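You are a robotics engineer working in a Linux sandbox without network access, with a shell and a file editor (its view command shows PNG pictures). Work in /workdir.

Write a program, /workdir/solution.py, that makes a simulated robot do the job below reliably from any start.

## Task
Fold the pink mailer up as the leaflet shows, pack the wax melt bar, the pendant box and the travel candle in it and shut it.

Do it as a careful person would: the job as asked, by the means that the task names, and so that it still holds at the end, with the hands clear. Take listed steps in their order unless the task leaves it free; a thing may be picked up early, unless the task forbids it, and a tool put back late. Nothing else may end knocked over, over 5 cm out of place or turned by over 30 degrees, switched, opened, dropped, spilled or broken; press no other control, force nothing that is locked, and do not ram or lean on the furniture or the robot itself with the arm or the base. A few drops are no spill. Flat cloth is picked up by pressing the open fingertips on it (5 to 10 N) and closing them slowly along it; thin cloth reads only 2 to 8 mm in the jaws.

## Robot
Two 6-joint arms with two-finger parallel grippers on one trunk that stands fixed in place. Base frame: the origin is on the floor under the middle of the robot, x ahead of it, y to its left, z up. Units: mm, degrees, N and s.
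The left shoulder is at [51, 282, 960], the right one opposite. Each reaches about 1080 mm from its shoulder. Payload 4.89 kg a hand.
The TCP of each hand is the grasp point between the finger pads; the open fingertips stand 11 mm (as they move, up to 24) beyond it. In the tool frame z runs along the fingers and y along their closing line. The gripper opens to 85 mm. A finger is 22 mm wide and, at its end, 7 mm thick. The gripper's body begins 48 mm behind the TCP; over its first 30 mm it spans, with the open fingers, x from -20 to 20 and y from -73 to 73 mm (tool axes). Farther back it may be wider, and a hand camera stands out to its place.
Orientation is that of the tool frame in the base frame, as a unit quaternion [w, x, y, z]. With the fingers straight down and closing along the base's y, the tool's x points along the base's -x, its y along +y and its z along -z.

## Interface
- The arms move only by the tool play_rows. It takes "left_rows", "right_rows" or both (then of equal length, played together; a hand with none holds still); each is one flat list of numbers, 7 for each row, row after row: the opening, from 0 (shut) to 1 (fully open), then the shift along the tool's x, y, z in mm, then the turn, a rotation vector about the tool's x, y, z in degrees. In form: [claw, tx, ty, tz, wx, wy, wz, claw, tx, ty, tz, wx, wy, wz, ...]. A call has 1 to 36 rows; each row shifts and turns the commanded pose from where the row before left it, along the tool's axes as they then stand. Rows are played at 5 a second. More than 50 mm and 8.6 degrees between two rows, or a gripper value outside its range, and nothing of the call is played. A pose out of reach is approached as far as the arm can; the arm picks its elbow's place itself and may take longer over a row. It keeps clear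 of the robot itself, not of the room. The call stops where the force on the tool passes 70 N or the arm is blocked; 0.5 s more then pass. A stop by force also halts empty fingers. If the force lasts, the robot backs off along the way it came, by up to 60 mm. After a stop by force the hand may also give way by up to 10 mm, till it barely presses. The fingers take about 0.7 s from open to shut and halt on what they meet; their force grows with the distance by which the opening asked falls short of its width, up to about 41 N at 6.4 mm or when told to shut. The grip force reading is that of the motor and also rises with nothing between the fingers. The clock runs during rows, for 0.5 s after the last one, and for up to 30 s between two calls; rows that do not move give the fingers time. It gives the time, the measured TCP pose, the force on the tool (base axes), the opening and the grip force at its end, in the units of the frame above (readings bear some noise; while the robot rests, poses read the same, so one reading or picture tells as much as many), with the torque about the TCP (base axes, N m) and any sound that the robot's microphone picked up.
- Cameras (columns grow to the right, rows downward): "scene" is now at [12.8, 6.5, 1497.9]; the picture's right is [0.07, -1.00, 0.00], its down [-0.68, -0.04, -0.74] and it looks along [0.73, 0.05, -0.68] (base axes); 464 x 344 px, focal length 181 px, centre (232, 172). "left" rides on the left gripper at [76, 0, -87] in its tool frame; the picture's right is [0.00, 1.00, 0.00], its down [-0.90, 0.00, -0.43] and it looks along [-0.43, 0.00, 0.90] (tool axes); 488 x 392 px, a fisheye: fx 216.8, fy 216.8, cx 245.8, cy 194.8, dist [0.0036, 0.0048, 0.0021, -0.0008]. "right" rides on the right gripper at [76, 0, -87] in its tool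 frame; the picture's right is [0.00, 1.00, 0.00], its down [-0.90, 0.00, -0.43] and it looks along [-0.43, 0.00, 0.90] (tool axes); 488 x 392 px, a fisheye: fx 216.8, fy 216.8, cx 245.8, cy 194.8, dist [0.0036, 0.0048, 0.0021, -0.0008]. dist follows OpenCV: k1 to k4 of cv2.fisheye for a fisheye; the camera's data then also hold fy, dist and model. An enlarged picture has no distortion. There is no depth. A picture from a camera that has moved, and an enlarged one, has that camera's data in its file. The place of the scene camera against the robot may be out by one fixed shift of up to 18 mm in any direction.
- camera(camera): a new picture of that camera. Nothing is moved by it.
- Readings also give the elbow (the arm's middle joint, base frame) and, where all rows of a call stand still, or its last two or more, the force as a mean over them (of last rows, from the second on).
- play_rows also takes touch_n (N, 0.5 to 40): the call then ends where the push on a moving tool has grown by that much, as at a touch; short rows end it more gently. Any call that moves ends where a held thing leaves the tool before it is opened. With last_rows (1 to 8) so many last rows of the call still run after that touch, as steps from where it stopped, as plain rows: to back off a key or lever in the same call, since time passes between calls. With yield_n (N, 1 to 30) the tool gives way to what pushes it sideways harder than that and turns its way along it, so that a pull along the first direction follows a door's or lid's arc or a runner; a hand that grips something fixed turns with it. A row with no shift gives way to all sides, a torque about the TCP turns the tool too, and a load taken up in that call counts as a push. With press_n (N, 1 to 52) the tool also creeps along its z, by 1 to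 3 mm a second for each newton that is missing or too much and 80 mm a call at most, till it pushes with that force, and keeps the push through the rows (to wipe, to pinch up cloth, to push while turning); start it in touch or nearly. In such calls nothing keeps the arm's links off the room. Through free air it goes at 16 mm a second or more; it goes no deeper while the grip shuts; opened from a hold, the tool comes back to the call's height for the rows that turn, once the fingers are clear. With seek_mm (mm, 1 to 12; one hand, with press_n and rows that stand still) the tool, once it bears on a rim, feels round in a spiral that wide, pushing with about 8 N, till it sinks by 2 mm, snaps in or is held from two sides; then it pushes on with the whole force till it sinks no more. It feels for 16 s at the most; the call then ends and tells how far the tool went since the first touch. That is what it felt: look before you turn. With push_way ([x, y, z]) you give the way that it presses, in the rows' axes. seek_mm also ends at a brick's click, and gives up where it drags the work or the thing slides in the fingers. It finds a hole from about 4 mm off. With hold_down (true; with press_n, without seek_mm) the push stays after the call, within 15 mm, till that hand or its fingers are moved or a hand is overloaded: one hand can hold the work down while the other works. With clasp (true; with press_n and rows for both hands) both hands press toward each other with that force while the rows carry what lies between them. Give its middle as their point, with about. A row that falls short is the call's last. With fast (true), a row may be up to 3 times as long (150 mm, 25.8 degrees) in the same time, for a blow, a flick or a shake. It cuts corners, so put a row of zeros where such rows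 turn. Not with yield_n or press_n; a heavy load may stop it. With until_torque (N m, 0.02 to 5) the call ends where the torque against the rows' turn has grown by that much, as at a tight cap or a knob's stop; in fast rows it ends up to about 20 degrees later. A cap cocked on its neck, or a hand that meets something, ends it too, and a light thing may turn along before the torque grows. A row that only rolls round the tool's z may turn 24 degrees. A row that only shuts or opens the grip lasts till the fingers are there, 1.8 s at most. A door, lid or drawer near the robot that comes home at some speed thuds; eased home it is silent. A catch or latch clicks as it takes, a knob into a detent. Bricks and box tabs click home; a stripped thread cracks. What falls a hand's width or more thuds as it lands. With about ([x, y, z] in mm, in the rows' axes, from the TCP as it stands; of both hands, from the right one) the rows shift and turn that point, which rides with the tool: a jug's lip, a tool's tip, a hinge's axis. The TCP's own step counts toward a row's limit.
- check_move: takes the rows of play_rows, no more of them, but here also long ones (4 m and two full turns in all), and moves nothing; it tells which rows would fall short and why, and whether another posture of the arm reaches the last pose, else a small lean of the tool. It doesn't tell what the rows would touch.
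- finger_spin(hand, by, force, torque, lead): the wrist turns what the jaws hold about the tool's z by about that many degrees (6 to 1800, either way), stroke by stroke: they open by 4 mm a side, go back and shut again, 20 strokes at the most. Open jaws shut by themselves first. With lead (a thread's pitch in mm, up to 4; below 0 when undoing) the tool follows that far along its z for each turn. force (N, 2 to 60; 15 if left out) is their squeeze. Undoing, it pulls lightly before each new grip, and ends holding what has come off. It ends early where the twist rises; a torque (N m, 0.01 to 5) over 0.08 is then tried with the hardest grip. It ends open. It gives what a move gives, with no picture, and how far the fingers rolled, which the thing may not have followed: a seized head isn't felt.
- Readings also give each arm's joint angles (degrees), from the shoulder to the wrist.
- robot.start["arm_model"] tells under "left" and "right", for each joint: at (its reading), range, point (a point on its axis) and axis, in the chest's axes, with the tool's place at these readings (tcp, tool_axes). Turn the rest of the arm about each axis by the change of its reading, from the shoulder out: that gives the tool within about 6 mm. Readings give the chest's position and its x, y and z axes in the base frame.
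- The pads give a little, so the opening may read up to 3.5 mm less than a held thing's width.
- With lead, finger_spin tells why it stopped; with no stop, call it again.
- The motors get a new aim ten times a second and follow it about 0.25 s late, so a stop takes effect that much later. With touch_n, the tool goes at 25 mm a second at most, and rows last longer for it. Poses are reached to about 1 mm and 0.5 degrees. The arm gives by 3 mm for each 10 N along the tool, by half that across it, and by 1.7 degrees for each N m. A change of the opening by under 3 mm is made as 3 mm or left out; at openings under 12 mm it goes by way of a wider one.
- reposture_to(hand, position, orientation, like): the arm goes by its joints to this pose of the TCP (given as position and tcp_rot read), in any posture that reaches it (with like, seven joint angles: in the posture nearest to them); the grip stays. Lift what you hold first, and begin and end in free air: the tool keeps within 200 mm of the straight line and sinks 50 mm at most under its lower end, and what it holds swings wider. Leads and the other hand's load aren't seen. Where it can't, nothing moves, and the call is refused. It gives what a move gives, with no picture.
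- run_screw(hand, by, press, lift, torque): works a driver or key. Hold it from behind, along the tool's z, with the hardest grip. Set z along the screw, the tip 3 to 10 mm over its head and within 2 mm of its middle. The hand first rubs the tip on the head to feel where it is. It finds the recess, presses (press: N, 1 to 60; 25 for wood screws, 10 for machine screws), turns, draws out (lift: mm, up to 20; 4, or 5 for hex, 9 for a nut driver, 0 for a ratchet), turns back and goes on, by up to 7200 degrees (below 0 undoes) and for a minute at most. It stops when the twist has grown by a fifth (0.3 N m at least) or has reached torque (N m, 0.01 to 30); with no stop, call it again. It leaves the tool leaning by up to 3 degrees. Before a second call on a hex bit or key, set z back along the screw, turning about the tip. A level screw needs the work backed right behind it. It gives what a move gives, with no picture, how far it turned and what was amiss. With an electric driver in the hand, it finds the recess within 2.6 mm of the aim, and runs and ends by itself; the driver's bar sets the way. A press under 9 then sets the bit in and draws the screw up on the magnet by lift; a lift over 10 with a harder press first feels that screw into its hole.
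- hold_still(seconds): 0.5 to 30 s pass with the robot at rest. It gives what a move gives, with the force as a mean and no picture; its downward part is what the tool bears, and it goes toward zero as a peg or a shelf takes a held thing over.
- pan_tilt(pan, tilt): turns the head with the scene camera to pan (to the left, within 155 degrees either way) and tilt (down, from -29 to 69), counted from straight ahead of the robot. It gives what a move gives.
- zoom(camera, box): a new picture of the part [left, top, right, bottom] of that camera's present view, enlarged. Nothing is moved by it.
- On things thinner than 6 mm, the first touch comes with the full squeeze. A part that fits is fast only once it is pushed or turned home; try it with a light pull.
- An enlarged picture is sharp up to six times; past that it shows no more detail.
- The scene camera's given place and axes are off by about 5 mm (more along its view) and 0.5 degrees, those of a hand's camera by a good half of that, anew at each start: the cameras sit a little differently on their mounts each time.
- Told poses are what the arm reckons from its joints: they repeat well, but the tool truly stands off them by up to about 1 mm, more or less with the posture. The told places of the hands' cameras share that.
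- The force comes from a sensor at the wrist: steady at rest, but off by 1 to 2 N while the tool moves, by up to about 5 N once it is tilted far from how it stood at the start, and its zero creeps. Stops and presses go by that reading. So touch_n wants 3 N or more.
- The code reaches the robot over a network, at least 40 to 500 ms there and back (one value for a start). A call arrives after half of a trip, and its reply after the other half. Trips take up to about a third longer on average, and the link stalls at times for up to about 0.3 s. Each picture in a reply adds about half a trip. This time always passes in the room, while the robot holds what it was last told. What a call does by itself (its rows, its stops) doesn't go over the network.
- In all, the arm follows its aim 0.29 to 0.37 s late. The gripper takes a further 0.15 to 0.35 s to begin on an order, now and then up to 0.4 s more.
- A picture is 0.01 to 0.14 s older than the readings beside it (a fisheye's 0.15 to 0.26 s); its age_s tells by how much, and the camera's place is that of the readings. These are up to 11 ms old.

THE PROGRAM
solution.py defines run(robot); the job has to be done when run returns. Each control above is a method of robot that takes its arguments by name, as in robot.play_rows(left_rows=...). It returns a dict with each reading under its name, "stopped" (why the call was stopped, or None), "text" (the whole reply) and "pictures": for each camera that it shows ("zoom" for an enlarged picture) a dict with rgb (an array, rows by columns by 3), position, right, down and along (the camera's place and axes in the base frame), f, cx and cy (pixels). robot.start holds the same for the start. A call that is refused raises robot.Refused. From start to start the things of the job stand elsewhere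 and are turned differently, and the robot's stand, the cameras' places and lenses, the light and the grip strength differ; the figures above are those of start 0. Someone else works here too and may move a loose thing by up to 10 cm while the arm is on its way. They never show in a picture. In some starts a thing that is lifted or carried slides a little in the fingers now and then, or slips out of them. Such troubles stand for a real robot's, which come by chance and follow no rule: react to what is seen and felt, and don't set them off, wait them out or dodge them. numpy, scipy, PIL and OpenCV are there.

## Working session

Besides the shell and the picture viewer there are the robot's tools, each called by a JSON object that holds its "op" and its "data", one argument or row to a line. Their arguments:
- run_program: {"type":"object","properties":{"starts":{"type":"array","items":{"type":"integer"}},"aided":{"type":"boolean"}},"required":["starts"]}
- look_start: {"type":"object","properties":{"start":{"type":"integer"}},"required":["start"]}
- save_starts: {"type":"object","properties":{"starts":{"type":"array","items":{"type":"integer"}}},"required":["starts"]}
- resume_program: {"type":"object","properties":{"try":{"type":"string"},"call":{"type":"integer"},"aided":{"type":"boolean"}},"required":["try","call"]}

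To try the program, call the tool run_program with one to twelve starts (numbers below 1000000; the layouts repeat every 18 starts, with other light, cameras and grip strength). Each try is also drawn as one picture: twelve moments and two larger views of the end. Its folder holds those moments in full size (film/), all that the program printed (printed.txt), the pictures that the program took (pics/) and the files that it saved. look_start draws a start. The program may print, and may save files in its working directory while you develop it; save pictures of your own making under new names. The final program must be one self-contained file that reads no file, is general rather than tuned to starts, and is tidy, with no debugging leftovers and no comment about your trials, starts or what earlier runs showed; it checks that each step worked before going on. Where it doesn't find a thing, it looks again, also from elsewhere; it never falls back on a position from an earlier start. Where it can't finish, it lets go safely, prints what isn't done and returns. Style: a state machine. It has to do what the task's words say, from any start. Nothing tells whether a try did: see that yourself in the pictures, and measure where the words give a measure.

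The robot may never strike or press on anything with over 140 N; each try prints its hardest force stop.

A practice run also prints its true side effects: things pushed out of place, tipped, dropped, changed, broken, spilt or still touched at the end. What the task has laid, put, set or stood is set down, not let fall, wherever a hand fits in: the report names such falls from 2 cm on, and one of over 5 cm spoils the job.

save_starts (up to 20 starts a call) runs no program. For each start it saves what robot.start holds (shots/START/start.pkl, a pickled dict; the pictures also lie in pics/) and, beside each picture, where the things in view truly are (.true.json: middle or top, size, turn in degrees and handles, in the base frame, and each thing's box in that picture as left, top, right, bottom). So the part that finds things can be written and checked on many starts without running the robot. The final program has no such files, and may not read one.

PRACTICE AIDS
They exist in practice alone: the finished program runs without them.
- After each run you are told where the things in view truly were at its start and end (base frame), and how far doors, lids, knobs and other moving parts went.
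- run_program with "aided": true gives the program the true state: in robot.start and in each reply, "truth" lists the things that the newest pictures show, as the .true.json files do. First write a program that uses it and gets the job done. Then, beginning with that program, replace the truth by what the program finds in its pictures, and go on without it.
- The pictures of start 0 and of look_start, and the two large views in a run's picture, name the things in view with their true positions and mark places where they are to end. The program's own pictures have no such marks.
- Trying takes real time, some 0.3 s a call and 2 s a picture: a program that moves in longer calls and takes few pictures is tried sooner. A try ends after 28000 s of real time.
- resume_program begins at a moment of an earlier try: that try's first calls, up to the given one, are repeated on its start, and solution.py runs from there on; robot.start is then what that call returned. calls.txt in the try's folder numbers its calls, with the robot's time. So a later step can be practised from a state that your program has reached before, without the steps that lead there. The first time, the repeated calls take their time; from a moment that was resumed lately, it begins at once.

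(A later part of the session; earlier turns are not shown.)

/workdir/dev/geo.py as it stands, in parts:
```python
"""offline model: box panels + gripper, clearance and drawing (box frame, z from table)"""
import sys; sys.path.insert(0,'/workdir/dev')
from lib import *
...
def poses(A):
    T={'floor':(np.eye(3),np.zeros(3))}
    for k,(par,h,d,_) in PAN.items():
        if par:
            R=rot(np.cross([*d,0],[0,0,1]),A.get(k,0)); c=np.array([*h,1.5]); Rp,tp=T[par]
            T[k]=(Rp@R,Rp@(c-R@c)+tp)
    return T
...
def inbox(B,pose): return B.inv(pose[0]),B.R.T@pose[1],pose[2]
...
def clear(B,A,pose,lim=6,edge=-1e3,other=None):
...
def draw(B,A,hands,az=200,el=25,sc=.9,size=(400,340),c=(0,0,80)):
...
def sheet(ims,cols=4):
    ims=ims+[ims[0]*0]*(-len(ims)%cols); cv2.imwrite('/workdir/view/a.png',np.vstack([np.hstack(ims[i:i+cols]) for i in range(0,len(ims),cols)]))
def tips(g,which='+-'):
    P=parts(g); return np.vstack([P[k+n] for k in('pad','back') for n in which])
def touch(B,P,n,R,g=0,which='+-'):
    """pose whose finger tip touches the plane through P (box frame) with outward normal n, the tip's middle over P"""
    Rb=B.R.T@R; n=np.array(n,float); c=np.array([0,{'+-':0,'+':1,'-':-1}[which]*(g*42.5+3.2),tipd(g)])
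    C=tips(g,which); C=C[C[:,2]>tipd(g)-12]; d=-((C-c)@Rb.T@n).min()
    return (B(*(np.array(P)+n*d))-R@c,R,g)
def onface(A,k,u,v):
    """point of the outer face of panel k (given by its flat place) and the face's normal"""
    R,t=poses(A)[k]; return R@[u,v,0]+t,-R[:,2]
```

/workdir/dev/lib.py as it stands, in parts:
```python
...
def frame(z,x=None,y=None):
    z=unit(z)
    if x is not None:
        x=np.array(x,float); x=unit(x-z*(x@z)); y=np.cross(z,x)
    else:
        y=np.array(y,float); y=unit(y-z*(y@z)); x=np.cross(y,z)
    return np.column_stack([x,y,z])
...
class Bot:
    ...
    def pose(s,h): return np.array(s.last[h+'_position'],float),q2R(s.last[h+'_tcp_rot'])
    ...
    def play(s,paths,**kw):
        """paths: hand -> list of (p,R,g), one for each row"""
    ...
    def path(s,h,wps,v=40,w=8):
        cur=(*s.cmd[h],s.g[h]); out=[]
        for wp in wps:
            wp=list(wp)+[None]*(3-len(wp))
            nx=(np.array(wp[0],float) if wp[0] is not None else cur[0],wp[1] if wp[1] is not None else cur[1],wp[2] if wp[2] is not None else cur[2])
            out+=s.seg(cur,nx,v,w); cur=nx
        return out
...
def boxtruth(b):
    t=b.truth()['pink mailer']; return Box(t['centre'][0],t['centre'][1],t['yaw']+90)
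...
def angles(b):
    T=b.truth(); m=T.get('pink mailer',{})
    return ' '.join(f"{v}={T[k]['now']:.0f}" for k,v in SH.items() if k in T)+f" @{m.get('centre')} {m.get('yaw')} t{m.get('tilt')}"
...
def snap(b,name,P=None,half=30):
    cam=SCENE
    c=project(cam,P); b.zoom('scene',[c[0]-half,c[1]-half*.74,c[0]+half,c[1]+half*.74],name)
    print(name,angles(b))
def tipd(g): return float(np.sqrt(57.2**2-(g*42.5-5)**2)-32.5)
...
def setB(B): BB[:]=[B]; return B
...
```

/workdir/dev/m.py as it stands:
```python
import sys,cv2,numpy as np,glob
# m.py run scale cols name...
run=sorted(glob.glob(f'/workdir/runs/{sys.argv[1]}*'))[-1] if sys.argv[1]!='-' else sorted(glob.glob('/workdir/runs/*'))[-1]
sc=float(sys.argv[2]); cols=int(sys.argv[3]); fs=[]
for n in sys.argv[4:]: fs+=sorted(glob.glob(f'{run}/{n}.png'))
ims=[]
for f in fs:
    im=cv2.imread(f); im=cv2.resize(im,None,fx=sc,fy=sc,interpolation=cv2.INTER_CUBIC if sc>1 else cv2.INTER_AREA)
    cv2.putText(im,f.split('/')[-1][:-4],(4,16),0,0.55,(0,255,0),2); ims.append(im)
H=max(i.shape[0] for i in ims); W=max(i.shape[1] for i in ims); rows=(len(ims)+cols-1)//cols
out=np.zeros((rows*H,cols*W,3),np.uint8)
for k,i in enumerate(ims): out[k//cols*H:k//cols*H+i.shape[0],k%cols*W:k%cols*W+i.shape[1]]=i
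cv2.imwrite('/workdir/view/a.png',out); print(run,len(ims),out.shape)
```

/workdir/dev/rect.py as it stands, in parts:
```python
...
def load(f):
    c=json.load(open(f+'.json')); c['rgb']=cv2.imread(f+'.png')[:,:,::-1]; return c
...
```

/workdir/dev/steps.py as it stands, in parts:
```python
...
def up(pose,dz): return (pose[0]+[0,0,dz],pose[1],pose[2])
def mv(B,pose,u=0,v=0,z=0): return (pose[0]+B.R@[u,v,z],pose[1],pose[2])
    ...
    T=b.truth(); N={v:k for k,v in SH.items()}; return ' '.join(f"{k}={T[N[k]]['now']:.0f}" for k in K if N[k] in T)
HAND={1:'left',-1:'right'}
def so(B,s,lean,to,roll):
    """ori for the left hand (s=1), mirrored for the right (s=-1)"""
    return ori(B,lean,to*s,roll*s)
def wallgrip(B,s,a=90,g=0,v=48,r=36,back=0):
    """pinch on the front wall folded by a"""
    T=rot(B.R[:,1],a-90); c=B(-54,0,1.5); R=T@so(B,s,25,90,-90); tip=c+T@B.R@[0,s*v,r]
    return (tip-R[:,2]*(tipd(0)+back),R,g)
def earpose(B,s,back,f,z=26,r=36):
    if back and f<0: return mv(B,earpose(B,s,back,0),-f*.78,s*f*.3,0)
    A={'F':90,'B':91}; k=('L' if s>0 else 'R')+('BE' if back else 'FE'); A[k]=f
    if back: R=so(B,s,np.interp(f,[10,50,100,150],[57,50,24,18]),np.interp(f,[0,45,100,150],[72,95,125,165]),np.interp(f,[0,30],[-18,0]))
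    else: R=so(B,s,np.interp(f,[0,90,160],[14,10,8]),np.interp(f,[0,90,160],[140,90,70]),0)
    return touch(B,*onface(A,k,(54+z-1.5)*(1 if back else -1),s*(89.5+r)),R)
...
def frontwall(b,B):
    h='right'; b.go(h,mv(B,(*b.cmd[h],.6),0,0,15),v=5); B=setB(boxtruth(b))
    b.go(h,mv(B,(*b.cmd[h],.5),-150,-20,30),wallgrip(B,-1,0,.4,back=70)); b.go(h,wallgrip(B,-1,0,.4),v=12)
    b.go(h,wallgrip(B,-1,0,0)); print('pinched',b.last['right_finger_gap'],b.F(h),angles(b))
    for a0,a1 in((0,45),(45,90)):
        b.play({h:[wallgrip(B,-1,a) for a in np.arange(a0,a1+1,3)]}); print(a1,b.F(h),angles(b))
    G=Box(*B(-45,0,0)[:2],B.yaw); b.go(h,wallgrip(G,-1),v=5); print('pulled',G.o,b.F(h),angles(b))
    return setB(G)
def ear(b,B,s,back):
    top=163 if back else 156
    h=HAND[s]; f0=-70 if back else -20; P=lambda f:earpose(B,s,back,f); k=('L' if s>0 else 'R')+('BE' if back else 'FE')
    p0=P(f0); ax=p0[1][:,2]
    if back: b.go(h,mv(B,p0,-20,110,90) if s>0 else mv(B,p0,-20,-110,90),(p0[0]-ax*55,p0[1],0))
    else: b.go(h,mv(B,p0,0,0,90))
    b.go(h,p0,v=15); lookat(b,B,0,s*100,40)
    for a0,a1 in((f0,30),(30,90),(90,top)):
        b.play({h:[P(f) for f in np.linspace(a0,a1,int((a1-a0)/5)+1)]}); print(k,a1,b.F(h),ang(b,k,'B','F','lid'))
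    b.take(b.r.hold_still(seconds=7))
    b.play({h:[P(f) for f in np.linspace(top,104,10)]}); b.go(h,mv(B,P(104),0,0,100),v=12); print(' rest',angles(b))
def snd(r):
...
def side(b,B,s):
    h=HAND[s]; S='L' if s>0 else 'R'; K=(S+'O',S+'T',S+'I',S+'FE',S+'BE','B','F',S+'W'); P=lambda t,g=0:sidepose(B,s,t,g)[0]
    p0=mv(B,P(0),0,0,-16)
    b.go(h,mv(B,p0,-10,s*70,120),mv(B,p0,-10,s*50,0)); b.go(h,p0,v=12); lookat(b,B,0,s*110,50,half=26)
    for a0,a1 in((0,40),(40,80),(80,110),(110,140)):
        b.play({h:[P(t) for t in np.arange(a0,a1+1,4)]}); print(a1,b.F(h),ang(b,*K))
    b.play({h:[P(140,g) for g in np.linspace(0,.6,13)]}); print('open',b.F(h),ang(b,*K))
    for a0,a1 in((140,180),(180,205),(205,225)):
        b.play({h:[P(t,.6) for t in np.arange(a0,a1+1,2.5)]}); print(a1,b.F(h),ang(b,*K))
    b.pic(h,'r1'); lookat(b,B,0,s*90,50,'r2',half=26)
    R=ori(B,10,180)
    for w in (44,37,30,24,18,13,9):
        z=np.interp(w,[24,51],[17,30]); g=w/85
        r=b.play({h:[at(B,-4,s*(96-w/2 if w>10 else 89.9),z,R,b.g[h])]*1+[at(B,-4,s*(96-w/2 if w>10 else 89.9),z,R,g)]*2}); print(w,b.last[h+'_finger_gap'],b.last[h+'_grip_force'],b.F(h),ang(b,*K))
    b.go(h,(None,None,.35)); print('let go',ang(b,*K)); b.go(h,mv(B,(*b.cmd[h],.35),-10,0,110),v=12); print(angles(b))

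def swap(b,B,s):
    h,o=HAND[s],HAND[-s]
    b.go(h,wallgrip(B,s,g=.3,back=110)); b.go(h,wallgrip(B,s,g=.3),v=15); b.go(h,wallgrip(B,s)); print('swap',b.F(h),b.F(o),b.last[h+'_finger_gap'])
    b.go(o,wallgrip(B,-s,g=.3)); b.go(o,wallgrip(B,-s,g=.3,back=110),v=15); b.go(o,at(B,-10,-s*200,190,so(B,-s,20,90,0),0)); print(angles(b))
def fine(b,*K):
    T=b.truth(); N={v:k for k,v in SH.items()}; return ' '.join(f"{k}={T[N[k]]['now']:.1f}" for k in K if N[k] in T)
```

{"op": "resume_program", "data": {
  "try": "032_start0",
  "call": 108,
  "aided": true
}}

```text
start 0: the program ran to its end; ended at 344 s after 12 calls; force stops 0; side effects: order mailer front is still touched; picture: runs/033_start0/film.png
truly, at the start (base frame, mm): pink mailer middle [772.0, 156.0, 741.0], turned -88.0 degrees; wax melt bar middle [1012.0, -197.0, 752.0], turned -73.0 degrees; pink mailer inside top [776.0, 156.0, 743.0], turned -88.0 degrees; pendant box middle [929.0, -217.0, 752.0], turned -80.0 degrees; travel candle middle [847.0, -237.0, 752.0], turned -70.0 degrees; pink mailer left front ear middle [681.0, 266.0, 741.0], turned to -0.0 degrees (shut 90.0, open 0.0); pink mailer front wall middle [685.0, 153.0, 741.0], turned to 0.0 degrees (shut 90.0, open 0.0); pink mailer left outer wall middle [767.0, 284.0, 741.0], turned to -0.0 degrees (shut 90.0, open 0.0); pink mailer left wall top middle [765.0, 321.0, 741.0], turned to 0.0 degrees (shut 90.0, open 0.0); pink mailer left inner wall middle [764.0, 358.0, 741.0], turned to 0.0 degrees (shut 90.0, open 0.0); pink mailer right front ear middle [691.0, 39.0, 741.0], turned to -0.0 degrees (shut 90.0, open 0.0); pink mailer left back ear middle [854.0, 274.0, 741.0], turned to 0.0 degrees (shut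 90.0, open 0.0); pink mailer back wall middle [860.0, 160.0, 741.0], turned to -0.0 degrees (shut 90.0, open 0.0); pink mailer right outer wall middle [778.0, 29.0, 741.0], turned to -0.0 degrees (shut 90.0, open 0.0); pink mailer right wall top middle [779.0, -8.0, 741.0], turned to 0.0 degrees (shut 90.0, open 0.0)
truly, at the end (base frame, mm): pink mailer middle [619.0, 201.0, 742.0], turned -91.0 degrees; pink mailer inside top [623.0, 201.0, 743.0], turned -91.0 degrees; pendant box middle [929.0, -217.0, 752.0], turned -80.0 degrees; travel candle middle [847.0, -237.0, 752.0], turned -70.0 degrees; pink mailer right wall top middle [615.0, 111.0, 810.0], turned to 87.5 degrees (shut 90.0, open 0.0); pink mailer left front ear middle [590.0, 291.0, 773.0], turned to 91.1 degrees (shut 90.0, open 0.0); pink mailer front wall middle [565.0, 202.0, 774.0], turned to 91.0 degrees (shut 90.0, open 0.0); pink mailer right lid wing middle [683.0, 92.0, 862.0], turned to 0.0 degrees (shut 90.0, open 0.0); pink mailer right inner wall middle [616.0, 114.0, 777.0], turned to 91.9 degrees (shut 90.0, open 0.0); pink mailer right outer wall middle [616.0, 107.0, 776.0], turned to 89.6 degrees (shut 90.0, open 0.0); pink mailer right back ear middle [647.0, 110.0, 776.0], turned to 89.5 degrees (shut 90.0, open 0.0); pink mailer left back ear middle [651.0, 288.0, 776.0], turned to 94.7 degrees (shut 90.0, open 0.0); pink mailer left outer wall middle [621.0, 328.0, 742.0], turned to 0.3 degrees (shut 90.0, open 0.0); pink mailer lid middle [685.0, 199.0, 862.0], turned to -13.1 degrees (shut 90.0, open 0.0); pink mailer back wall middle [673.0, 200.0, 777.0], turned to 88.2 degrees (shut 90.0, open 0.0); pink mailer left wall top middle [622.0, 366.0, 742.0], turned to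 0.4 degrees (shut 90.0, open 0.0)
truly, parts that move: pink mailer left front ear turns from 90 (shut) to 0 (open) degrees: -0 at the start, -0 to 91.1 on the way, 91.1 at the end; pink mailer front wall turns from 90 (shut) to 0 (open) degrees: 0 at the start, 0 to 91.1 on the way, 91 at the end; pink mailer left outer wall turns from 90 (shut) to 0 (open) degrees: -0 at the start, -0 to 0.3 on the way, 0.3 at the end; pink mailer left wall top turns from 90 (shut) to 0 (open) degrees: 0 at the start, 0 to 0.5 on the way, 0.4 at the end; pink mailer left inner wall turns from 90 (shut) to 0 (open) degrees: 0 at the start, 0 to 0 on the way, 0 at the end; pink mailer right front ear turns from 90 (shut) to 0 (open) degrees: -0 at the start, -0 to 89.8 on the way, 89.5 at the end; pink mailer left back ear turns from 90 (shut) to 0 (open) degrees: 0 at the start, 0 to 94.7 on the way, 94.7 at the end; pink mailer back wall turns from 90 (shut) to 0 (open) degrees: -0 at the start, -0 to 88.2 on the way, 88.2 at the end
75 [ 0.2 -0.7  0.3] RO=89.8 RT=73.7 RI=105.4 RFE=89.5 RBE=89.5 B=83.9 F=91.0
74 [-0.4 -1.5  2.7] RO=89.7 RT=80.2 RI=99.1 RFE=89.5 RBE=89.5 B=83.9 F=90.7
   >> 4 heard: click, click
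73 [-0.2 -1.1  3.9] RO=89.7 RT=80.3 RI=99.0 RFE=89.5 RBE=89.5 B=88.1 F=90.7
72 [-0.3 -1.6  6. ] RO=89.7 RT=80.3 RI=99.0 RFE=89.5 RBE=89.5 B=88.1 F=90.7
71 [-0.4 -1.7  7.9] RO=89.8 RT=80.3 RI=99.0 RFE=89.5 RBE=89.5 B=88.1 F=90.7
70 [-0.9 -1.6  9.6] RO=90.0 RT=80.3 RI=99.0 RFE=89.6 RBE=89.6 B=88.1 F=90.7
69 [ 0.6 -0.7 14.9] RO=89.7 RT=81.1 RI=99.0 RFE=89.6 RBE=89.6 B=88.1 F=90.7
68 [ 0.6 -0.8 16.7] RO=90.3 RT=82.3 RI=98.0 RFE=89.8 RBE=89.9 B=88.1 F=90.7
66 [-0.5  0.  21.9] RO=89.6 RT=87.5 RI=92.9 RFE=89.5 RBE=89.5 B=88.1 F=90.7
  SHORT right [-1.6 -1.  -4.9] 0.6 clock: 323.2 left_position: [565.3, 259.1, 800.2] left_tcp_rot: [0.152, 0.697, 0.684, -0.152] left_contact_force: [-1.0, -1.6, 4.0] left_torque: [0.24, -0.15, -0.01] left_finger_gap: 3.0 left_grip_force: 35.5 left_joint angles: [-8.5, 23.5, 0.0, 121.
RO=89.6 RT=87.5 RI=91.9 RFE=89.5 RBE=89.5 B=88.1 F=91.0
RO=89.6 RT=87.5 RI=91.9 RFE=89.5 RBE=89.5 B=88.2 F=91.0
```

```bash
cd /workdir
python3 - <<'E'
import json,glob
for s in (0,5,11):
    t=json.load(open(glob.glob(f'shots/{s}/pics/*scene.true.json')[0]))
    for x in (t if isinstance(t,list) else t.get('things',t)):
        if 'wall' not in x['name'] and 'ear' not in x['name'] and 'wing' not in x['name']: print(s,x)
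E
ls shots/0 shots/0/pics
```

```text
0 {'name': 'pink mailer', 'centre': [772.0, 156.0, 741.0], 'size': [186.0, 108.0, 3.0], 'yaw': -88.0, 'tilt': 0, 'foot_top_z': [740.0, 743.0], 'box': [196, 171, 229, 184]}
0 {'name': 'wax melt bar', 'centre': [1012.0, -197.0, 752.0], 'size': [84.0, 43.0, 16.0], 'yaw': -73.0, 'tilt': 0, 'foot_top_z': [744.0, 760.0], 'box': [262, 151, 276, 158]}
0 {'name': 'pink mailer inside', 'top': [776.0, 156.0, 743.0], 'size': [142.0, 81.0], 'yaw': -88.0}
0 {'name': 'pendant box', 'centre': [929.0, -217.0, 752.0], 'size': [68.0, 46.0, 16.0], 'yaw': -80.0, 'tilt': 0, 'foot_top_z': [744.0, 760.0], 'box': [267, 159, 280, 166]}
0 {'name': 'travel candle', 'centre': [847.0, -237.0, 752.0], 'size': [51.0, 51.0, 17.0], 'yaw': -70.0, 'tilt': 0, 'foot_top_z': [744.0, 761.0], 'box': [274, 167, 283, 174]}
5 {'name': 'pink mailer', 'centre': [728.0, 232.0, 741.0], 'size': [186.0, 108.0, 3.0], 'yaw': -113.0, 'tilt': 0, 'foot_top_z': [740.0, 743.0], 'box': [173, 163, 222, 193]}
5 {'name': 'wax melt bar', 'centre': [922.0, -84.0, 752.0], 'size': [84.0, 43.0, 16.0], 'yaw': -66.0, 'tilt': 0, 'foot_top_z': [744.0, 760.0], 'box': [260, 147, 279, 157]}
5 {'name': 'pink mailer inside', 'top': [732.0, 230.0, 743.0], 'size': [142.0, 81.0], 'yaw': -113.0}
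5 {'name': 'pendant box', 'centre': [843.0, -114.0, 752.0], 'size': [68.0, 46.0, 16.0], 'yaw': -73.0, 'tilt': 0, 'foot_top_z': [744.0, 760.0], 'box': [268, 158, 285, 168]}
5 {'name': 'travel candle', 'centre': [763.0, -145.0, 752.0], 'size': [51.0, 51.0, 17.0], 'yaw': -63.0, 'tilt': 0, 'foot_top_z': [744.0, 761.0], 'box': [278, 170, 290, 181]}
11 {'name': 'pink mailer', 'centre': [747.0, 59.0, 741.0], 'size': [186.0, 108.0, 3.0], 'yaw': -85.0, 'tilt': 0, 'foot_top_z': [740.0, 743.0], 'box': [168, 187, 212, 212]}
11 {'name': 'wax melt bar', 'centre': [742.0, -408.0, 752.0], 'size': [84.0, 43.0, 16.0], 'yaw': -170.0, 'tilt': 0, 'foot_top_z': [744.0, 760.0], 'box': [280, 180, 297, 195]}
11 {'name': 'pink mailer inside', 'top': [751.0, 60.0, 743.0], 'size': [142.0, 81.0], 'yaw': -85.0}
11 {'name': 'pendant box', 'centre': [732.0, -324.0, 752.0], 'size': [68.0, 46.0, 16.0], 'yaw': -177.0, 'tilt': 0, 'foot_top_z': [744.0, 760.0], 'box': [265, 184, 279, 197]}
11 {'name': 'travel candle', 'centre': [723.0, -240.0, 752.0], 'size': [51.0, 51.0, 17.0], 'yaw': -167.0, 'tilt': 0, 'foot_top_z': [744.0, 761.0], 'box': [249, 189, 261, 199]}
11 {'name': 'order tray', 'centre': [732.0, -324.0, 745.0], 'size': [150.0, 280.0, 10.0], 'yaw': -173.0, 'tilt': 0, 'foot_top_z': [740.0, 750.0], 'box': [239, 176, 306, 209]}
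shots/0:
pics
start.pkl

shots/0/pics:
000_left.json
000_left.png
000_left.true.json
000_right.json
000_right.png
000_right.true.json
000_scene.json
000_scene.png
000_scene.true.json
```

View /workdir/start0/pics/000_scene.png

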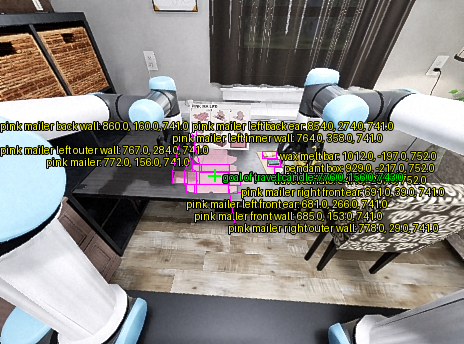

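```bash
cd /workdir && python3 - <<'E'
import re
s=open('dev/steps.py').read()
s=s.replace('''def earpose(B,s,back,f,z=26,r=36):
    if back and f<0: return mv(B,earpose(B,s,back,0),-f*.78,s*f*.3,0)''','''def earpose(B,s,back,f,z=26,r=36):
    if back and f<0: return mv(B,earpose(B,s,back,0),-f*.78,s*f*.3,0)
    if back: z=np.interp(f,[70,130],[z,13])''')
s=s.replace('''    G=Box(*B(-45,0,0)[:2],B.yaw); b.go(h,wallgrip(G,-1),v=5); print('pulled',G.o,b.F(h),angles(b))''','''    b.go(h,up(wallgrip(B,-1),3)); f0=b.F(h); b.go(h,up(wallgrip(B,-1),-5),v=.6,touch_n=4); dz=b.pose(h)[0][2]-wallgrip(B,-1)[0][2]; print('feel',f0,b.F(h),dz,angles(b))
    DZ[0]=dz+.7
    G=Box(*B(-45,0,0)[:2],B.yaw); b.go(h,wallgrip(B,-1),wallgrip(G,-1),v=5); print('pulled',G.o,b.F(h),angles(b))''')
s=s.replace("tip=c+T@B.R@[0,s*v,r]\n","tip=c+T@B.R@[0,s*v,r]+[0,0,DZ[0]]\n").replace("HAND={1:","DZ=[0]\nHAND={1:")
s=s.replace('''    b.play({h:[P(f) for f in np.linspace(top,104,10)]}); b.go(h,mv(B,P(104),0,0,100),v=12); print(' rest',angles(b))''','''    Q=lambda f:earpose(B,s,back,f,z=14 if back else 26)
    b.play({h:[Q(f) for f in np.linspace(top,80,12)]}); b.go(h,mv(B,Q(80),0,s*15,100),v=12); print(' rest',angles(b))''')
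a=s.index("    b.pic(h,'r1')"); e=s.index("def swap")
s=s[:a]+'''    R=ori(B,10,180); Q=lambda w,g=None:at(B,-4,s*min(89.9,96-w/2),np.interp(w,[24,51],[15,30]),R,w/85 if g is None else g)
    b.play({h:[Q(w) for w in (47,43,39,35,31,28,28)]}); print(28,b.F(h),fine(b,*K))
    b.play({h:[Q(w) for w in (22,16,0,0,0,0,0)]}); print(0,b.last[h+'_finger_gap'],b.F(h),fine(b,*K))
    if b.last[h+'_grip_force']<30: b.play({h:[Q(0)]}); print(0,b.last[h+'_finger_gap'],b.F(h),fine(b,*K))
    b.go(h,(None,None,.3)); print('let go',fine(b,*K)); b.go(h,at(B,0,s*89.5,90,R,.3),v=15); b.go(h,at(B,0,s*89.5,90,R,0),at(B,0,s*89.5,76,R,0),v=5); print('over',fine(b,*K))
    b.play({h:[(*b.cmd[h],0)]*6},press_n=22); print(b.st(h),fine(b,*K)); b.go(h,at(B,0,s*89.5,130,R,0),v=15); print(angles(b))

'''+s[e:]
open('dev/steps.py','w').write(s)
E
cat > solution.py <<'E'
import sys; sys.path.insert(0,'/workdir/dev')
from steps import *
def run(robot):
    b=Bot(robot); B=setB(boxtruth(b)); b.g['right']=.6; b.g['left']=0
    B=frontwall(b,B); print('calls',b.n)
    ear(b,B,1,1); ear(b,B,1,0); print('calls',b.n)
    swap(b,B,1); ear(b,B,-1,1); ear(b,B,-1,0); print('calls',b.n)
    side(b,B,-1); print('calls',b.n); swap(b,B,-1); side(b,B,1); print('calls',b.n,B.o,B.yaw,DZ); snap(b,'s2',B(0,0,60),40)
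E
```

```text
(no output)
```

{"op": "resume_program", "data": {
  "try": "024_start0",
  "call": 26,
  "aided": true
}}

```text
start 0: the program ran to its end; ended at 349 s after 94 calls; force stops 0; side effects: order mailer front is still touched; picture: runs/034_start0/film.png
truly, at the start (base frame, mm): pink mailer middle [772.0, 156.0, 741.0], turned -88.0 degrees; wax melt bar middle [1012.0, -197.0, 752.0], turned -73.0 degrees; pink mailer inside top [776.0, 156.0, 743.0], turned -88.0 degrees; pendant box middle [929.0, -217.0, 752.0], turned -80.0 degrees; travel candle middle [847.0, -237.0, 752.0], turned -70.0 degrees; pink mailer left front ear middle [681.0, 266.0, 741.0], turned to -0.0 degrees (shut 90.0, open 0.0); pink mailer front wall middle [685.0, 153.0, 741.0], turned to 0.0 degrees (shut 90.0, open 0.0); pink mailer left outer wall middle [767.0, 284.0, 741.0], turned to -0.0 degrees (shut 90.0, open 0.0); pink mailer left wall top middle [765.0, 321.0, 741.0], turned to 0.0 degrees (shut 90.0, open 0.0); pink mailer left inner wall middle [764.0, 358.0, 741.0], turned to 0.0 degrees (shut 90.0, open 0.0); pink mailer right front ear middle [691.0, 39.0, 741.0], turned to -0.0 degrees (shut 90.0, open 0.0); pink mailer left back ear middle [854.0, 274.0, 741.0], turned to 0.0 degrees (shut 90.0, open 0.0); pink mailer back wall middle [860.0, 160.0, 741.0], turned to -0.0 degrees (shut 90.0, open 0.0); pink mailer right outer wall middle [778.0, 29.0, 741.0], turned to -0.0 degrees (shut 90.0, open 0.0); pink mailer right wall top middle [779.0, -8.0, 741.0], turned to 0.0 degrees (shut 90.0, open 0.0)
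truly, at the end (base frame, mm): pink mailer middle [618.0, 199.0, 743.0], turned -91.0 degrees; wax melt bar middle [1012.0, -197.0, 752.0], turned -73.0 degrees; pink mailer inside top [622.0, 199.0, 744.0], turned -91.0 degrees; pendant box middle [929.0, -217.0, 752.0], turned -80.0 degrees; travel candle middle [847.0, -237.0, 752.0], turned -70.0 degrees; pink mailer right front ear middle [586.0, 110.0, 776.0], turned to 89.5 degrees (shut 90.0, open 0.0); pink mailer front wall middle [564.0, 200.0, 777.0], turned to 89.7 degrees (shut 90.0, open 0.0); pink mailer right wall top middle [616.0, 109.0, 811.0], turned to 89.3 degrees (shut 90.0, open 0.0); pink mailer right inner wall middle [616.0, 113.0, 778.0], turned to 90.1 degrees (shut 90.0, open 0.0); pink mailer right outer wall middle [616.0, 106.0, 777.0], turned to 89.6 degrees (shut 90.0, open 0.0); pink mailer left lid wing middle [688.0, 305.0, 860.0], turned to 0.0 degrees (shut 90.0, open 0.0); pink mailer left wall top middle [620.0, 290.0, 810.0], turned to 88.7 degrees (shut 90.0, open 0.0); pink mailer left inner wall middle [620.0, 286.0, 777.0], turned to 90.7 degrees (shut 90.0, open 0.0); pink mailer left outer wall middle [620.0, 293.0, 777.0], turned to 89.6 degrees (shut 90.0, open 0.0); pink mailer left front ear middle [589.0, 290.0, 775.0], turned to 89.5 degrees (shut 90.0, open 0.0); pink mailer lid middle [686.0, 198.0, 861.0], turned to -12.7 degrees (shut 90.0, open 0.0)
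truly, parts that move: pink mailer left front ear turns from 90 (shut) to 0 (open) degrees: -0 at the start, -0 to 153.7 on the way, 89.5 at the end; pink mailer front wall turns from 90 (shut) to 0 (open) degrees: 0 at the start, -3 to 90.2 on the way, 89.7 at the end; pink mailer left outer wall turns from 90 (shut) to 0 (open) degrees: -0 at the start, -0 to 90.4 on the way, 89.6 at the end; pink mailer left wall top turns from 90 (shut) to 0 (open) degrees: 0 at the start, 0 to 99.1 on the way, 88.7 at the end; pink mailer left inner wall turns from 90 (shut) to 0 (open) degrees: 0 at the start, 0 to 107.1 on the way, 90.7 at the end; pink mailer right front ear turns from 90 (shut) to 0 (open) degrees: -0 at the start, -0 to 156.9 on the way, 89.5 at the end; pink mailer left back ear turns from 90 (shut) to 0 (open) degrees: 0 at the start, -73.5 to 160 on the way, 89.5 at the end; pink mailer back wall turns from 90 (shut) to 0 (open) degrees: -0 at the start, -0.3 to 159.8 on the way, 88.1 at the end
205 [ 0.1 -2.1  1.5] RO=90 RT=99 RI=12 RFE=93 RBE=93 B=87 F=89 RW=0
225 [ 0.5 -0.5  1.7] RO=90 RT=99 RI=33 RFE=93 RBE=93 B=87 F=89 RW=0
28 [-0.4 -0.4  3.3] RO=90.1 RT=98.2 RI=62.3 RFE=92.3 RBE=91.1 B=86.7 F=88.9 RW=0.0
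0 9.2 [-0.4 -1.5  6.8] RO=90.2 RT=70.8 RI=109.3 RFE=89.8 RBE=89.8 B=86.7 F=89.5 RW=0.0
let go RO=89.7 RT=78.9 RI=100.4 RFE=89.5 RBE=89.5 B=86.7 F=88.5 RW=0.0
   >> 67 heard: click, click
over RO=89.7 RT=80.3 RI=99.0 RFE=89.5 RBE=89.5 F=88.8 RW=0.0
r tip[  0.8 -88.4  73.2] F[-8.3 -3.2 21.4] RO=90.4 RT=90.2 RI=90.1 RFE=90.0 RBE=90.0 F=89.4 RW=0.0
  SHORT right [-0.8 -1.6 -3.9] 0.4 clock: 288.5 left_position: [564.9, 259.1, 802.1] left_tcp_rot: [0.15, 0.695, 0.686, -0.155] left_contact_force: [-0.1, -1.1, 0.0] left_torque: [0.11, 0.02, 0.0] left_finger_gap: 3.0 left_grip_force: 35.6 left_joint angles: [-8.6, 23.3, 0.0, 121.7, 1
LFE=91 RFE=90 LBE=95 RBE=90 F=89 LO=0 RO=90 RT=89 RI=90 lid=-13 RW=0 @[618.0, 200.0, 742.0] -91.0 t1
calls 69
swap [ 1.9 -0.9  0. ] [-1.6 -1.1  0. ] 3.0
LFE=91 RFE=90 RBE=90 F=89 B=88 RO=90 RT=89 RI=90 lid=-13 LW=0 RW=0 @[617.0, 199.0, 742.0] -91.0 t1
40 [-1.2 -0.4 -1.7] LO=29 LT=8 LI=7 LFE=91 B=88 F=89
80 [-0.6  0.1 -0.3] LO=68 LT=7 LI=6 LFE=91 F=89 LW=0
110 [-0.3  0.7 -0.3] LO=90 LT=8 LI=6 LFE=91 F=89 LW=0
140 [-0.2  1.7  0.7] LO=90 LT=31 LI=13 LFE=91 F=89 LW=0
open [ 0.3 -0.3  2.1] LO=90 LT=36 LI=11 LFE=91 LBE=95 F=89 LW=0
180 [ 0.  -0.8  2.7] LO=89 LT=76 LI=12 LFE=91 LBE=95 F=89 LW=0
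205 [ 0.8 -0.6  1.8] LO=90 LT=98 LI=11 LFE=91 LBE=95 F=89
225 [ 0.3 -0.6  2.5] LO=90 LT=99 LI=32 LFE=91 LBE=95 F=89
28 [ 0.5 -2.6  3.1] LO=90.3 LT=99.0 LI=60.9 LFE=90.7 LBE=92.8 F=89.4
0 9.2 [-0.3 -1.3 10.6] LO=90.0 LT=73.1 LI=107.1 LFE=89.5 LBE=89.5 F=89.6
let go LO=89.7 LT=78.9 LI=100.4 LFE=89.5 LBE=89.5 F=89.5
  SHORT left [-0.6 -0.7 -3.9] 0.5 clock: 343.0 left_position: [614.8, 288.6, 849.9] left_tcp_rot: [0.09, 0.009, 0.996, 0.003] left_contact_force: [0.4, 0.6, 0.3] left_torque: [-0.11, 0.09, 0.0] left_finger_gap: 25.9 left_grip_force: 0.1 left_joint angles: [-0.2, 20.3, 0.0, 117.1, 147
over LO=89.7 LT=79.6 LI=99.7 LFE=89.5 LBE=89.5 F=89.4 LW=0.0
   >> 92 heard: click, click
l tip[ 1.1 89.5 72. ] F[-6.3  0.2 19.6] LO=89.7 LT=88.8 LI=91.5 LFE=89.5 LBE=89.5 F=89.6 LW=0.0
LFE=90 RFE=90 RBE=90 F=90 LO=90 RO=90 LT=89 RT=89 LI=91 RI=90 LW=0 @[618.0, 199.0, 743.0] -91.0 t1
calls 93 [618.  199.8 740. ] -1.0 [np.float64(2.512634220191626)]
s2 LFE=90 RFE=90 RBE=90 F=90 LO=90 RO=90 LT=89 RT=89 LI=91 RI=90 LW=0 @[618.0, 199.0, 743.0] -91.0 t1
```

```bash
cd /workdir && head -42 runs/034_start0/printed.txt | cut -c1-170; tail -2 runs/034_start0/calls.txt
python3 dev/m.py - 1.5 1 s2
```

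```text
  SHORT right [ -0.3   0.4 -12.2] 1.3 clock: 82.7 left_position: [668.8, 425.5, 962.9] left_tcp_rot: [-0.002, 0.01, 0.991, -0.135] left_contact_force: [0.4, -0.4, -0.2] l
pinched 3.0 [ 2.6 -5.3  3.8] LFE=0 RFE=0 RBE=-41 F=-0 B=94 RO=0 RT=0 RI=-0 lid=-13 LW=0 RW=0 @[662.0, 198.0, 742.0] -91.0 t0
45 [ 1.4 -2.7  3.6] LFE=0 RFE=0 RBE=-41 F=44 B=93 RO=0 RT=0 RI=-0 lid=-13 LW=0 RW=0 @[664.0, 198.0, 741.0] -91.0 t0
90 [ 1.2 -0.2  7.2] LFE=0 RFE=0 RBE=-41 F=90 B=93 RO=0 RT=0 RI=-0 lid=-13 LW=0 RW=0 @[662.0, 199.0, 741.0] -91.0 t0
feel [ 1.1 -0.3  1. ] [-0.1 -0.6  0.5] 1.812634220191626 LFE=0 RFE=0 RBE=-41 F=90 B=92 RO=0 RT=0 RI=-0 lid=-13 LW=0 RW=0 @[663.0, 199.0, 742.0] -91.0 t0
pulled [618.  199.8 740. ] [0.7 0.1 0.4] LFE=0 RFE=0 RBE=-41 F=90 B=91 RO=0 RT=0 RI=-0 lid=-13 LW=0 RW=0 @[617.0, 200.0, 742.0] -91.0 t1
calls 9
LBE 30 [ 0.5 -1.5 -1.4] LBE=26 B=92 F=90
LBE 90 [0.3 0.9 0.3] LBE=90 B=92 F=90
LBE 163 [0.  1.  0.4] LBE=160 B=87 F=89 lid=-13
 rest LFE=0 RFE=0 LBE=95 RBE=-41 F=90 B=86 LO=0 RO=0 LT=0 RT=-0 LW=0 @[617.0, 199.0, 742.0] -91.0 t1
LFE 30 [-2.  -0.4 -0.3] LFE=26 B=86 F=89
LFE 90 [-0.4  0.7 -0.1] LFE=89 B=86 F=90
LFE 156 [1.1 0.9 0. ] LFE=154 B=86 F=90 lid=-13
 rest LFE=91 RFE=0 LBE=95 RBE=-41 F=89 B=86 LO=0 RO=0 RT=-0 LW=0 RW=0 @[617.0, 200.0, 742.0] -91.0 t1
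calls 27
swap [-1.6 -1.1  0.1] [ 1.8 -0.5 -0.1] 3.0
LFE=91 RFE=0 LBE=95 F=89 B=86 LO=0 LT=0 LI=0 lid=-13 LW=0 RW=0 @[619.0, 200.0, 743.0] -91.0 t1
RBE 30 [ 1.4 -1.5 -0.7] RBE=30 B=91 F=89
RBE 90 [ 0.8 -3.3  0. ] RBE=89 B=92 F=89
RBE 163 [-0.2 -2.2 -0.1] RBE=157 B=88 F=88 lid=-13
 rest LFE=91 RFE=0 LBE=95 RBE=93 F=89 B=87 LO=0 RO=0 LT=0 RT=-0 RW=0 @[619.0, 200.0, 743.0] -91.0 t1
RFE 30 [-2.2 -1.1 -0.8] RFE=23 B=87 F=88
RFE 90 [-0.8 -2.2 -0.1] RFE=88 B=87 F=88
RFE 156 [ 1.1 -1.9  0.3] RFE=157 B=87 F=89
 rest LFE=91 RFE=93 LBE=95 RBE=93 F=89 B=87 LO=0 RO=0 LT=0 LW=0 RW=0 @[619.0, 200.0, 743.0] -91.0 t1
calls 51
40 [ 0.5 -2.3 -1.4] RO=28 RT=8 RI=7 RFE=93 B=87 F=88
80 [-0.3 -3.6 -0.6] RO=68 RT=7 RI=6 RFE=93 RBE=93 B=87 F=88 RW=0
110 [ 0.9 -3.8 -1.5] RO=90 RT=8 RI=7 RFE=93 RBE=93 B=87 F=89 RW=0
140 [ 0.  -3.7  0.3] RO=90 RT=33 RI=13 RFE=93 RBE=93 F=88 RW=0
open [ 0.9 -2.1  1.3] RO=90 RT=38 RI=11 RFE=93 RBE=93 F=89 RW=0
180 [ 0.2 -1.2  1.2] RO=88 RT=78 RI=11 RFE=93 RBE=93 B=87 F=89 RW=0
205 [ 0.1 -2.1  1.5] RO=90 RT=99 RI=12 RFE=93 RBE=93 B=87 F=89 RW=0
225 [ 0.5 -0.5  1.7] RO=90 RT=99 RI=33 RFE=93 RBE=93 B=87 F=89 RW=0
28 [-0.4 -0.4  3.3] RO=90.1 RT=98.2 RI=62.3 RFE=92.3 RBE=91.1 B=86.7 F=88.9 RW=0.0
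0 9.2 [-0.4 -1.5  6.8] RO=90.2 RT=70.8 RI=109.3 RFE=89.8 RBE=89.8 B=86.7 F=89.5 RW=0.0
let go RO=89.7 RT=78.9 RI=100.4 RFE=89.5 RBE=89.5 B=86.7 F=88.5 RW=0.0
   >> 67 heard: click, click
over RO=89.7 RT=80.3 RI=99.0 RFE=89.5 RBE=89.5 F=88.8 RW=0.0
r tip[  0.8 -88.4  73.2] F[-8.3 -3.2 21.4] RO=90.4 RT=90.2 RI=90.1 RFE=90.0 RBE=90.0 F=89.4 RW=0.0
  SHORT right [-0.8 -1.6 -3.9] 0.4 clock: 288.5 left_position: [564.9, 259.1, 802.1] left_tcp_rot: [0.15, 0.695, 0.686, -0.155] left_contact_force: [-0.1, -1.1, 0.0] left
119 348.8 s play_rows
120 349.1 s zoom
/workdir/runs/034_start0 1 (516, 696, 3)
```

View /workdir/view/a.png

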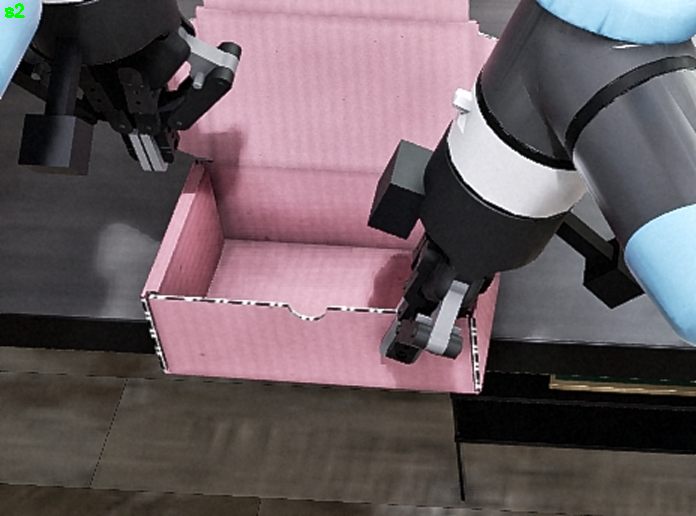

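```bash
cd /workdir && cat >> dev/steps.py <<'E'

UP={'F':90,'B':88,'lid':-13,**{S+k:90 for S in 'LR' for k in('O','T','I','FE','BE')}}
def rimpose(B,s,dz=0):
    return at(B,-15,s*98,69.2+dz,so(B,s,22,90,90),.6)
def wingpose(B,s,f,r=42,z=44):
    if f<0: return mv(B,wingpose(B,s,0),-f*.78,s*f*.1,0)
    k='LW' if s>0 else 'RW'; A={**UP,k:f}
    R=so(B,s,np.interp(f,[10,50,100,150],[45,40,28,18]),np.interp(f,[0,45,100,150],[75,95,125,165]),np.interp(f,[0,30],[-15,0]))
    return touch(B,*onface(A,k,121.5+z,s*(82+r)),R)
def tuckgrip(B,t,lid=-13,g=0,back=0,b=30,v=0):
    """pinch on the tuck flap from its end"""
    R,p=poses({**UP,'lid':lid,'T':t})['T']; Rt=B.R@R@frame([-1,0,0],x=[0,1,0]); tip=B(*(R@[226.5+b,v,1.5]+p))
    return (tip-Rt[:,2]*(tipd(0)+back),Rt,g)
E
cat > /tmp/t.py <<'E'
import sys; sys.path.insert(0,'/workdir/dev')
from steps import *; from kin import ik
B=Box(690,200,0); ims=[]
for s in(1,-1):
    h=HAND[s]; k='LW' if s>0 else 'RW'; q=None
    print('rim',clear(B,UP,rimpose(B,s),12),ik(h,*rimpose(B,s)[:2]))
    for f in(-30,0,30,60,90,120,150,162):
        P=wingpose(B,s,f); A={**UP,k:max(f,0)}; q,e=ik(h,P[0],P[1],q); print(s,f,clear(B,A,P,12,other=rimpose(B,-s)),q,round(e,1))
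        if s>0 and f in(0,90,150): ims.append(draw(B,A,[P,rimpose(B,-s)]))
for s in(1,-1):
  h=HAND[s]; q=None
  for t,l in((0,-13),(40,-18),(80,-25),(115,-28)):
    P=tuckgrip(B,t,l); A={**UP,'lid':l,'T':t,'LW':90,'RW':90}; q,e=ik(h,P[0],P[1],q); print(h,t,clear(B,A,P,12,other=rimpose(B,-s)),q,round(e,1))
    if s>0 and t in(0,80,115): ims.append(draw(B,A,[P,rimpose(B,-s)],c=(0,0,130)))
sheet(ims,3)
E
python3 /tmp/t.py
```

```text
rim F:pad+=6.0 LFE:pad+=4.4 LO:pad+=0.6 LT:pad+=0.6 LI:pad+=3.1 LBE:pad-=9.7 (array([-10.4,  30.2, 102.7, 128.8,  68.4,  78.8]), np.float64(2.032532118506612e-13))
1 -30  [-15.8  50.   62.6  85.5  52.6 -40.2] 0.0
1 0 LW:pad-=-0.2 [-16.5  46.9  68.5  87.7  52.9 -41. ] 0.0
1 30 LW:pad-=-0.0 [-18.   38.2  84.9 105.9  50.5 -24.3] 0.0
1 60 LW:back-=-0.0 [-16.9  30.7  98.8 126.7  52.5 -17.9] 0.0
1 90 LW:back-=-0.0 [-12.   26.4 106.3 142.7  61.1  -9.4] 0.0
1 120 LW:pad-=-0.0 [ -5.3  25.4 107.8 150.9  73.5  -2.7] 0.0
1 150 LW:pad-=-0.0 hand:=42.3 [  1.2  27.5 102.8 147.9  85.8   1.9] 0.0
1 162 LW:pad-=0.0 hand:=36.0 [  1.8  28.6 101.4 147.6  86.    2.4] 0.0
rim RBE:pad+=9.7 RO:pad-=0.6 RT:pad+=0.6 RI:pad-=3.1 F:pad-=6.0 RFE:pad-=4.4 (array([ 24.2,  46.6,  76.8, 132.8,  70. , 115.9]), np.float64(3.1282110292416723e-13))
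-1 -30  [ 12.9  59.6  50.6 108.1  45.   -3. ] 0.0
-1 0 RW:pad+=-0.2 [ 13.1  56.1  57.7 111.8  45.   -2.7] 0.0
-1 30 RW:pad+=-0.0 [ 14.3  48.9  73.2 133.4  48.8  18.5] 0.0
-1 60 RW:back+=-0.0 [ 18.2  44.5  81.4 147.7  58.6  24.4] 0.0
-1 90 RW:back+=-0.0 [ 24.1  43.4  80.7 149.3  72.6  28.1] 0.0
-1 120 RW:pad+=-0.0 [ 29.7  45.5  73.8 143.1  86.2  30.5] 0.0
-1 150 RW:pad+=-0.0 hand:=42.5 [ 33.3  51.1  60.3 128.6  95.6  32.5] 0.0
-1 162 RW:pad+=0.0 hand:=36.6 [ 33.4  52.6  57.7 127.5  95.6  32.6] 0.0
left 0 T:pad+=-1.5 [  6.2  49.   43.3  77.4  88.4 -84.1] 0.0
left 40 T:pad+=-1.5 hand:=43.3 [  7.8  28.5  89.  137.3  92.6 -82.7] 0.0
left 80 T:pad+=-1.5 hand:=4.7 [  9.6  33.1 110.2 196.   97.7 -84.2] 0.0
left 115 T:pad+=-1.5 hand:=11.3 [ 10.7  55.6 107.  247.5 100.6 -89.1] 0.0
right 0 T:pad+=-1.5 [ 29.4  73.1   2.   77.9  79.7 121. ] 70.8
right 40 T:pad+=-1.5 hand:=43.4 [ 36.2  63.2  25.9 105.4 101.7 124.5] 0.0
right 80 T:pad+=-1.5 hand:=0.8 [ 41.6  58.2  58.1 161.1 122.  118.1] 0.0
right 115 T:pad+=-1.5 hand:=0.7 [ 44.3  77.9  46.6 207.6 134.1  94.9] 0.0
```

View /workdir/view/a.png

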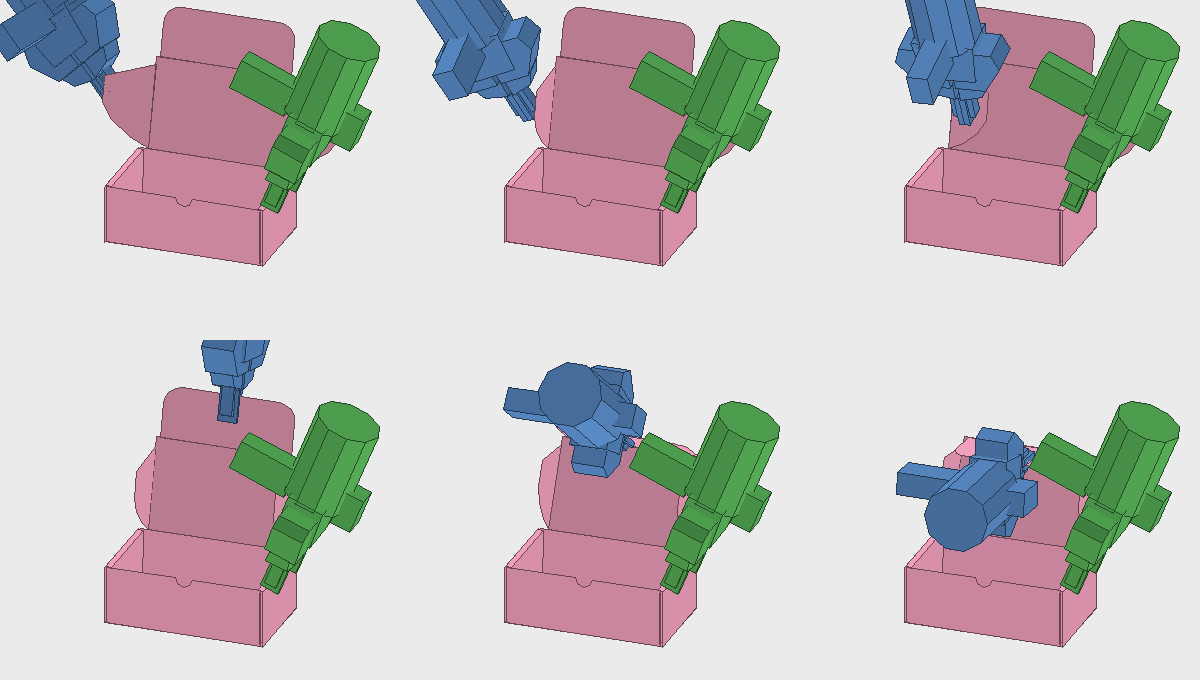

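```bash
cd /workdir && sed -i 's/so(B,s,22,90,90),.6)/so(B,s,22,90,-90),.6)/' dev/steps.py && cat >> dev/steps.py <<'E'
def vpose(B,phi,t,g=.6,b=40):
    """front finger on the tuck flap; the hand leans until the rear finger meets the lid"""
    A={**UP,'lid':phi,'T':t,'LW':90,'RW':90}; P,n=onface(A,'T',226.5+b,0); Q,m=onface(A,'lid',180,0)
    for lean in np.arange(0,60,.5):
        R=ori(B,lean,180,-90); pose=touch(B,P,n,R,g,'-' if (B.R.T@R)[0,1]>0 else '+'); p,Rb,_=inbox(B,pose)
        if ((tips(g,'+' if Rb[0,1]>0 else '-')@Rb.T+p-Q)@m).min()>=0 or phi<20: break
    return pose,A,lean
E
cat > /tmp/t.py <<'E'
import sys; sys.path.insert(0,'/workdir/dev')
from steps import *; from kin import ik
B=Box(690,200,0); ims=[]; q=None
for phi,t in((-13,68),(0,85),(15,98),(25,106),(35,112),(45,114),(55,114),(62,114)):
    P,A,lean=vpose(B,phi,t); q,e=ik('left',P[0],P[1],q); print(phi,t,lean,B.inv(P[0]),clear(B,A,P,12,other=rimpose(B,-1)),'|',clear(B,A,rimpose(B,-1),5),round(e,1))
    ims.append(draw(B,A,[P],az=90,el=2,c=(0,0,130),sc=1.1,size=(300,320)))
sheet(ims,4)
E
python3 /tmp/t.py
```

```text
-13 68 0.0 [ 82.3   0.  218.1] T:pad-=-0.0 | RFE:pad+=4.4 RO:pad-=0.6 RT:pad+=0.6 RI:pad-=3.1 0.0
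0 85 0.0 [ 49.2   0.  201.5] T:pad-=-0.0 | RFE:pad+=4.4 RO:pad-=0.6 RT:pad+=0.6 RI:pad-=3.1 0.0
15 98 0.0 [ 23.1   0.  180.3] lid:pad+=11.3 T:pad-=-0.0 | RFE:pad+=4.4 RO:pad-=0.6 RT:pad+=0.6 RI:pad-=3.1 0.0
25 106 0.0 [ 10.7   0.  164.1] lid:pad+=9.0 T:pad-=-0.0 hand:=53.5 | RFE:pad+=4.4 RO:pad-=0.6 RT:pad+=0.6 RI:pad-=3.1 RW:pad-=4.3 0.0
35 112 0.0 [  1.5   0.  147.5] lid:pad+=5.3 T:pad-=-0.0 hand:=47.2 | RFE:pad+=4.4 RO:pad-=0.6 RT:pad+=0.6 RI:pad-=3.1 RW:pad-=4.3 0.0
45 114 0.5 [ -6.4   0.  131.8] lid:pad+=0.1 T:pad-=0.0 hand:=41.3 | RFE:pad+=4.4 RO:pad-=0.6 RT:pad+=0.6 RI:pad-=3.1 RW:pad-=4.3 0.0
55 114 10.5 [-16.4   0.  120. ] lid:pad+=0.1 T:pad-=0.0 hand:=36.5 | RFE:pad+=4.4 RO:pad-=0.6 RT:pad+=0.6 RI:pad-=3.1 RW:pad-=4.3 0.0
62 114 17.5 [-22.1   0.  110.7] lid:pad+=0.1 T:pad-=0.0 hand:=34.2 | RFE:pad+=4.4 RO:pad-=0.6 RT:pad+=0.6 RI:pad-=3.1 RW:pad-=4.3 0.0
```

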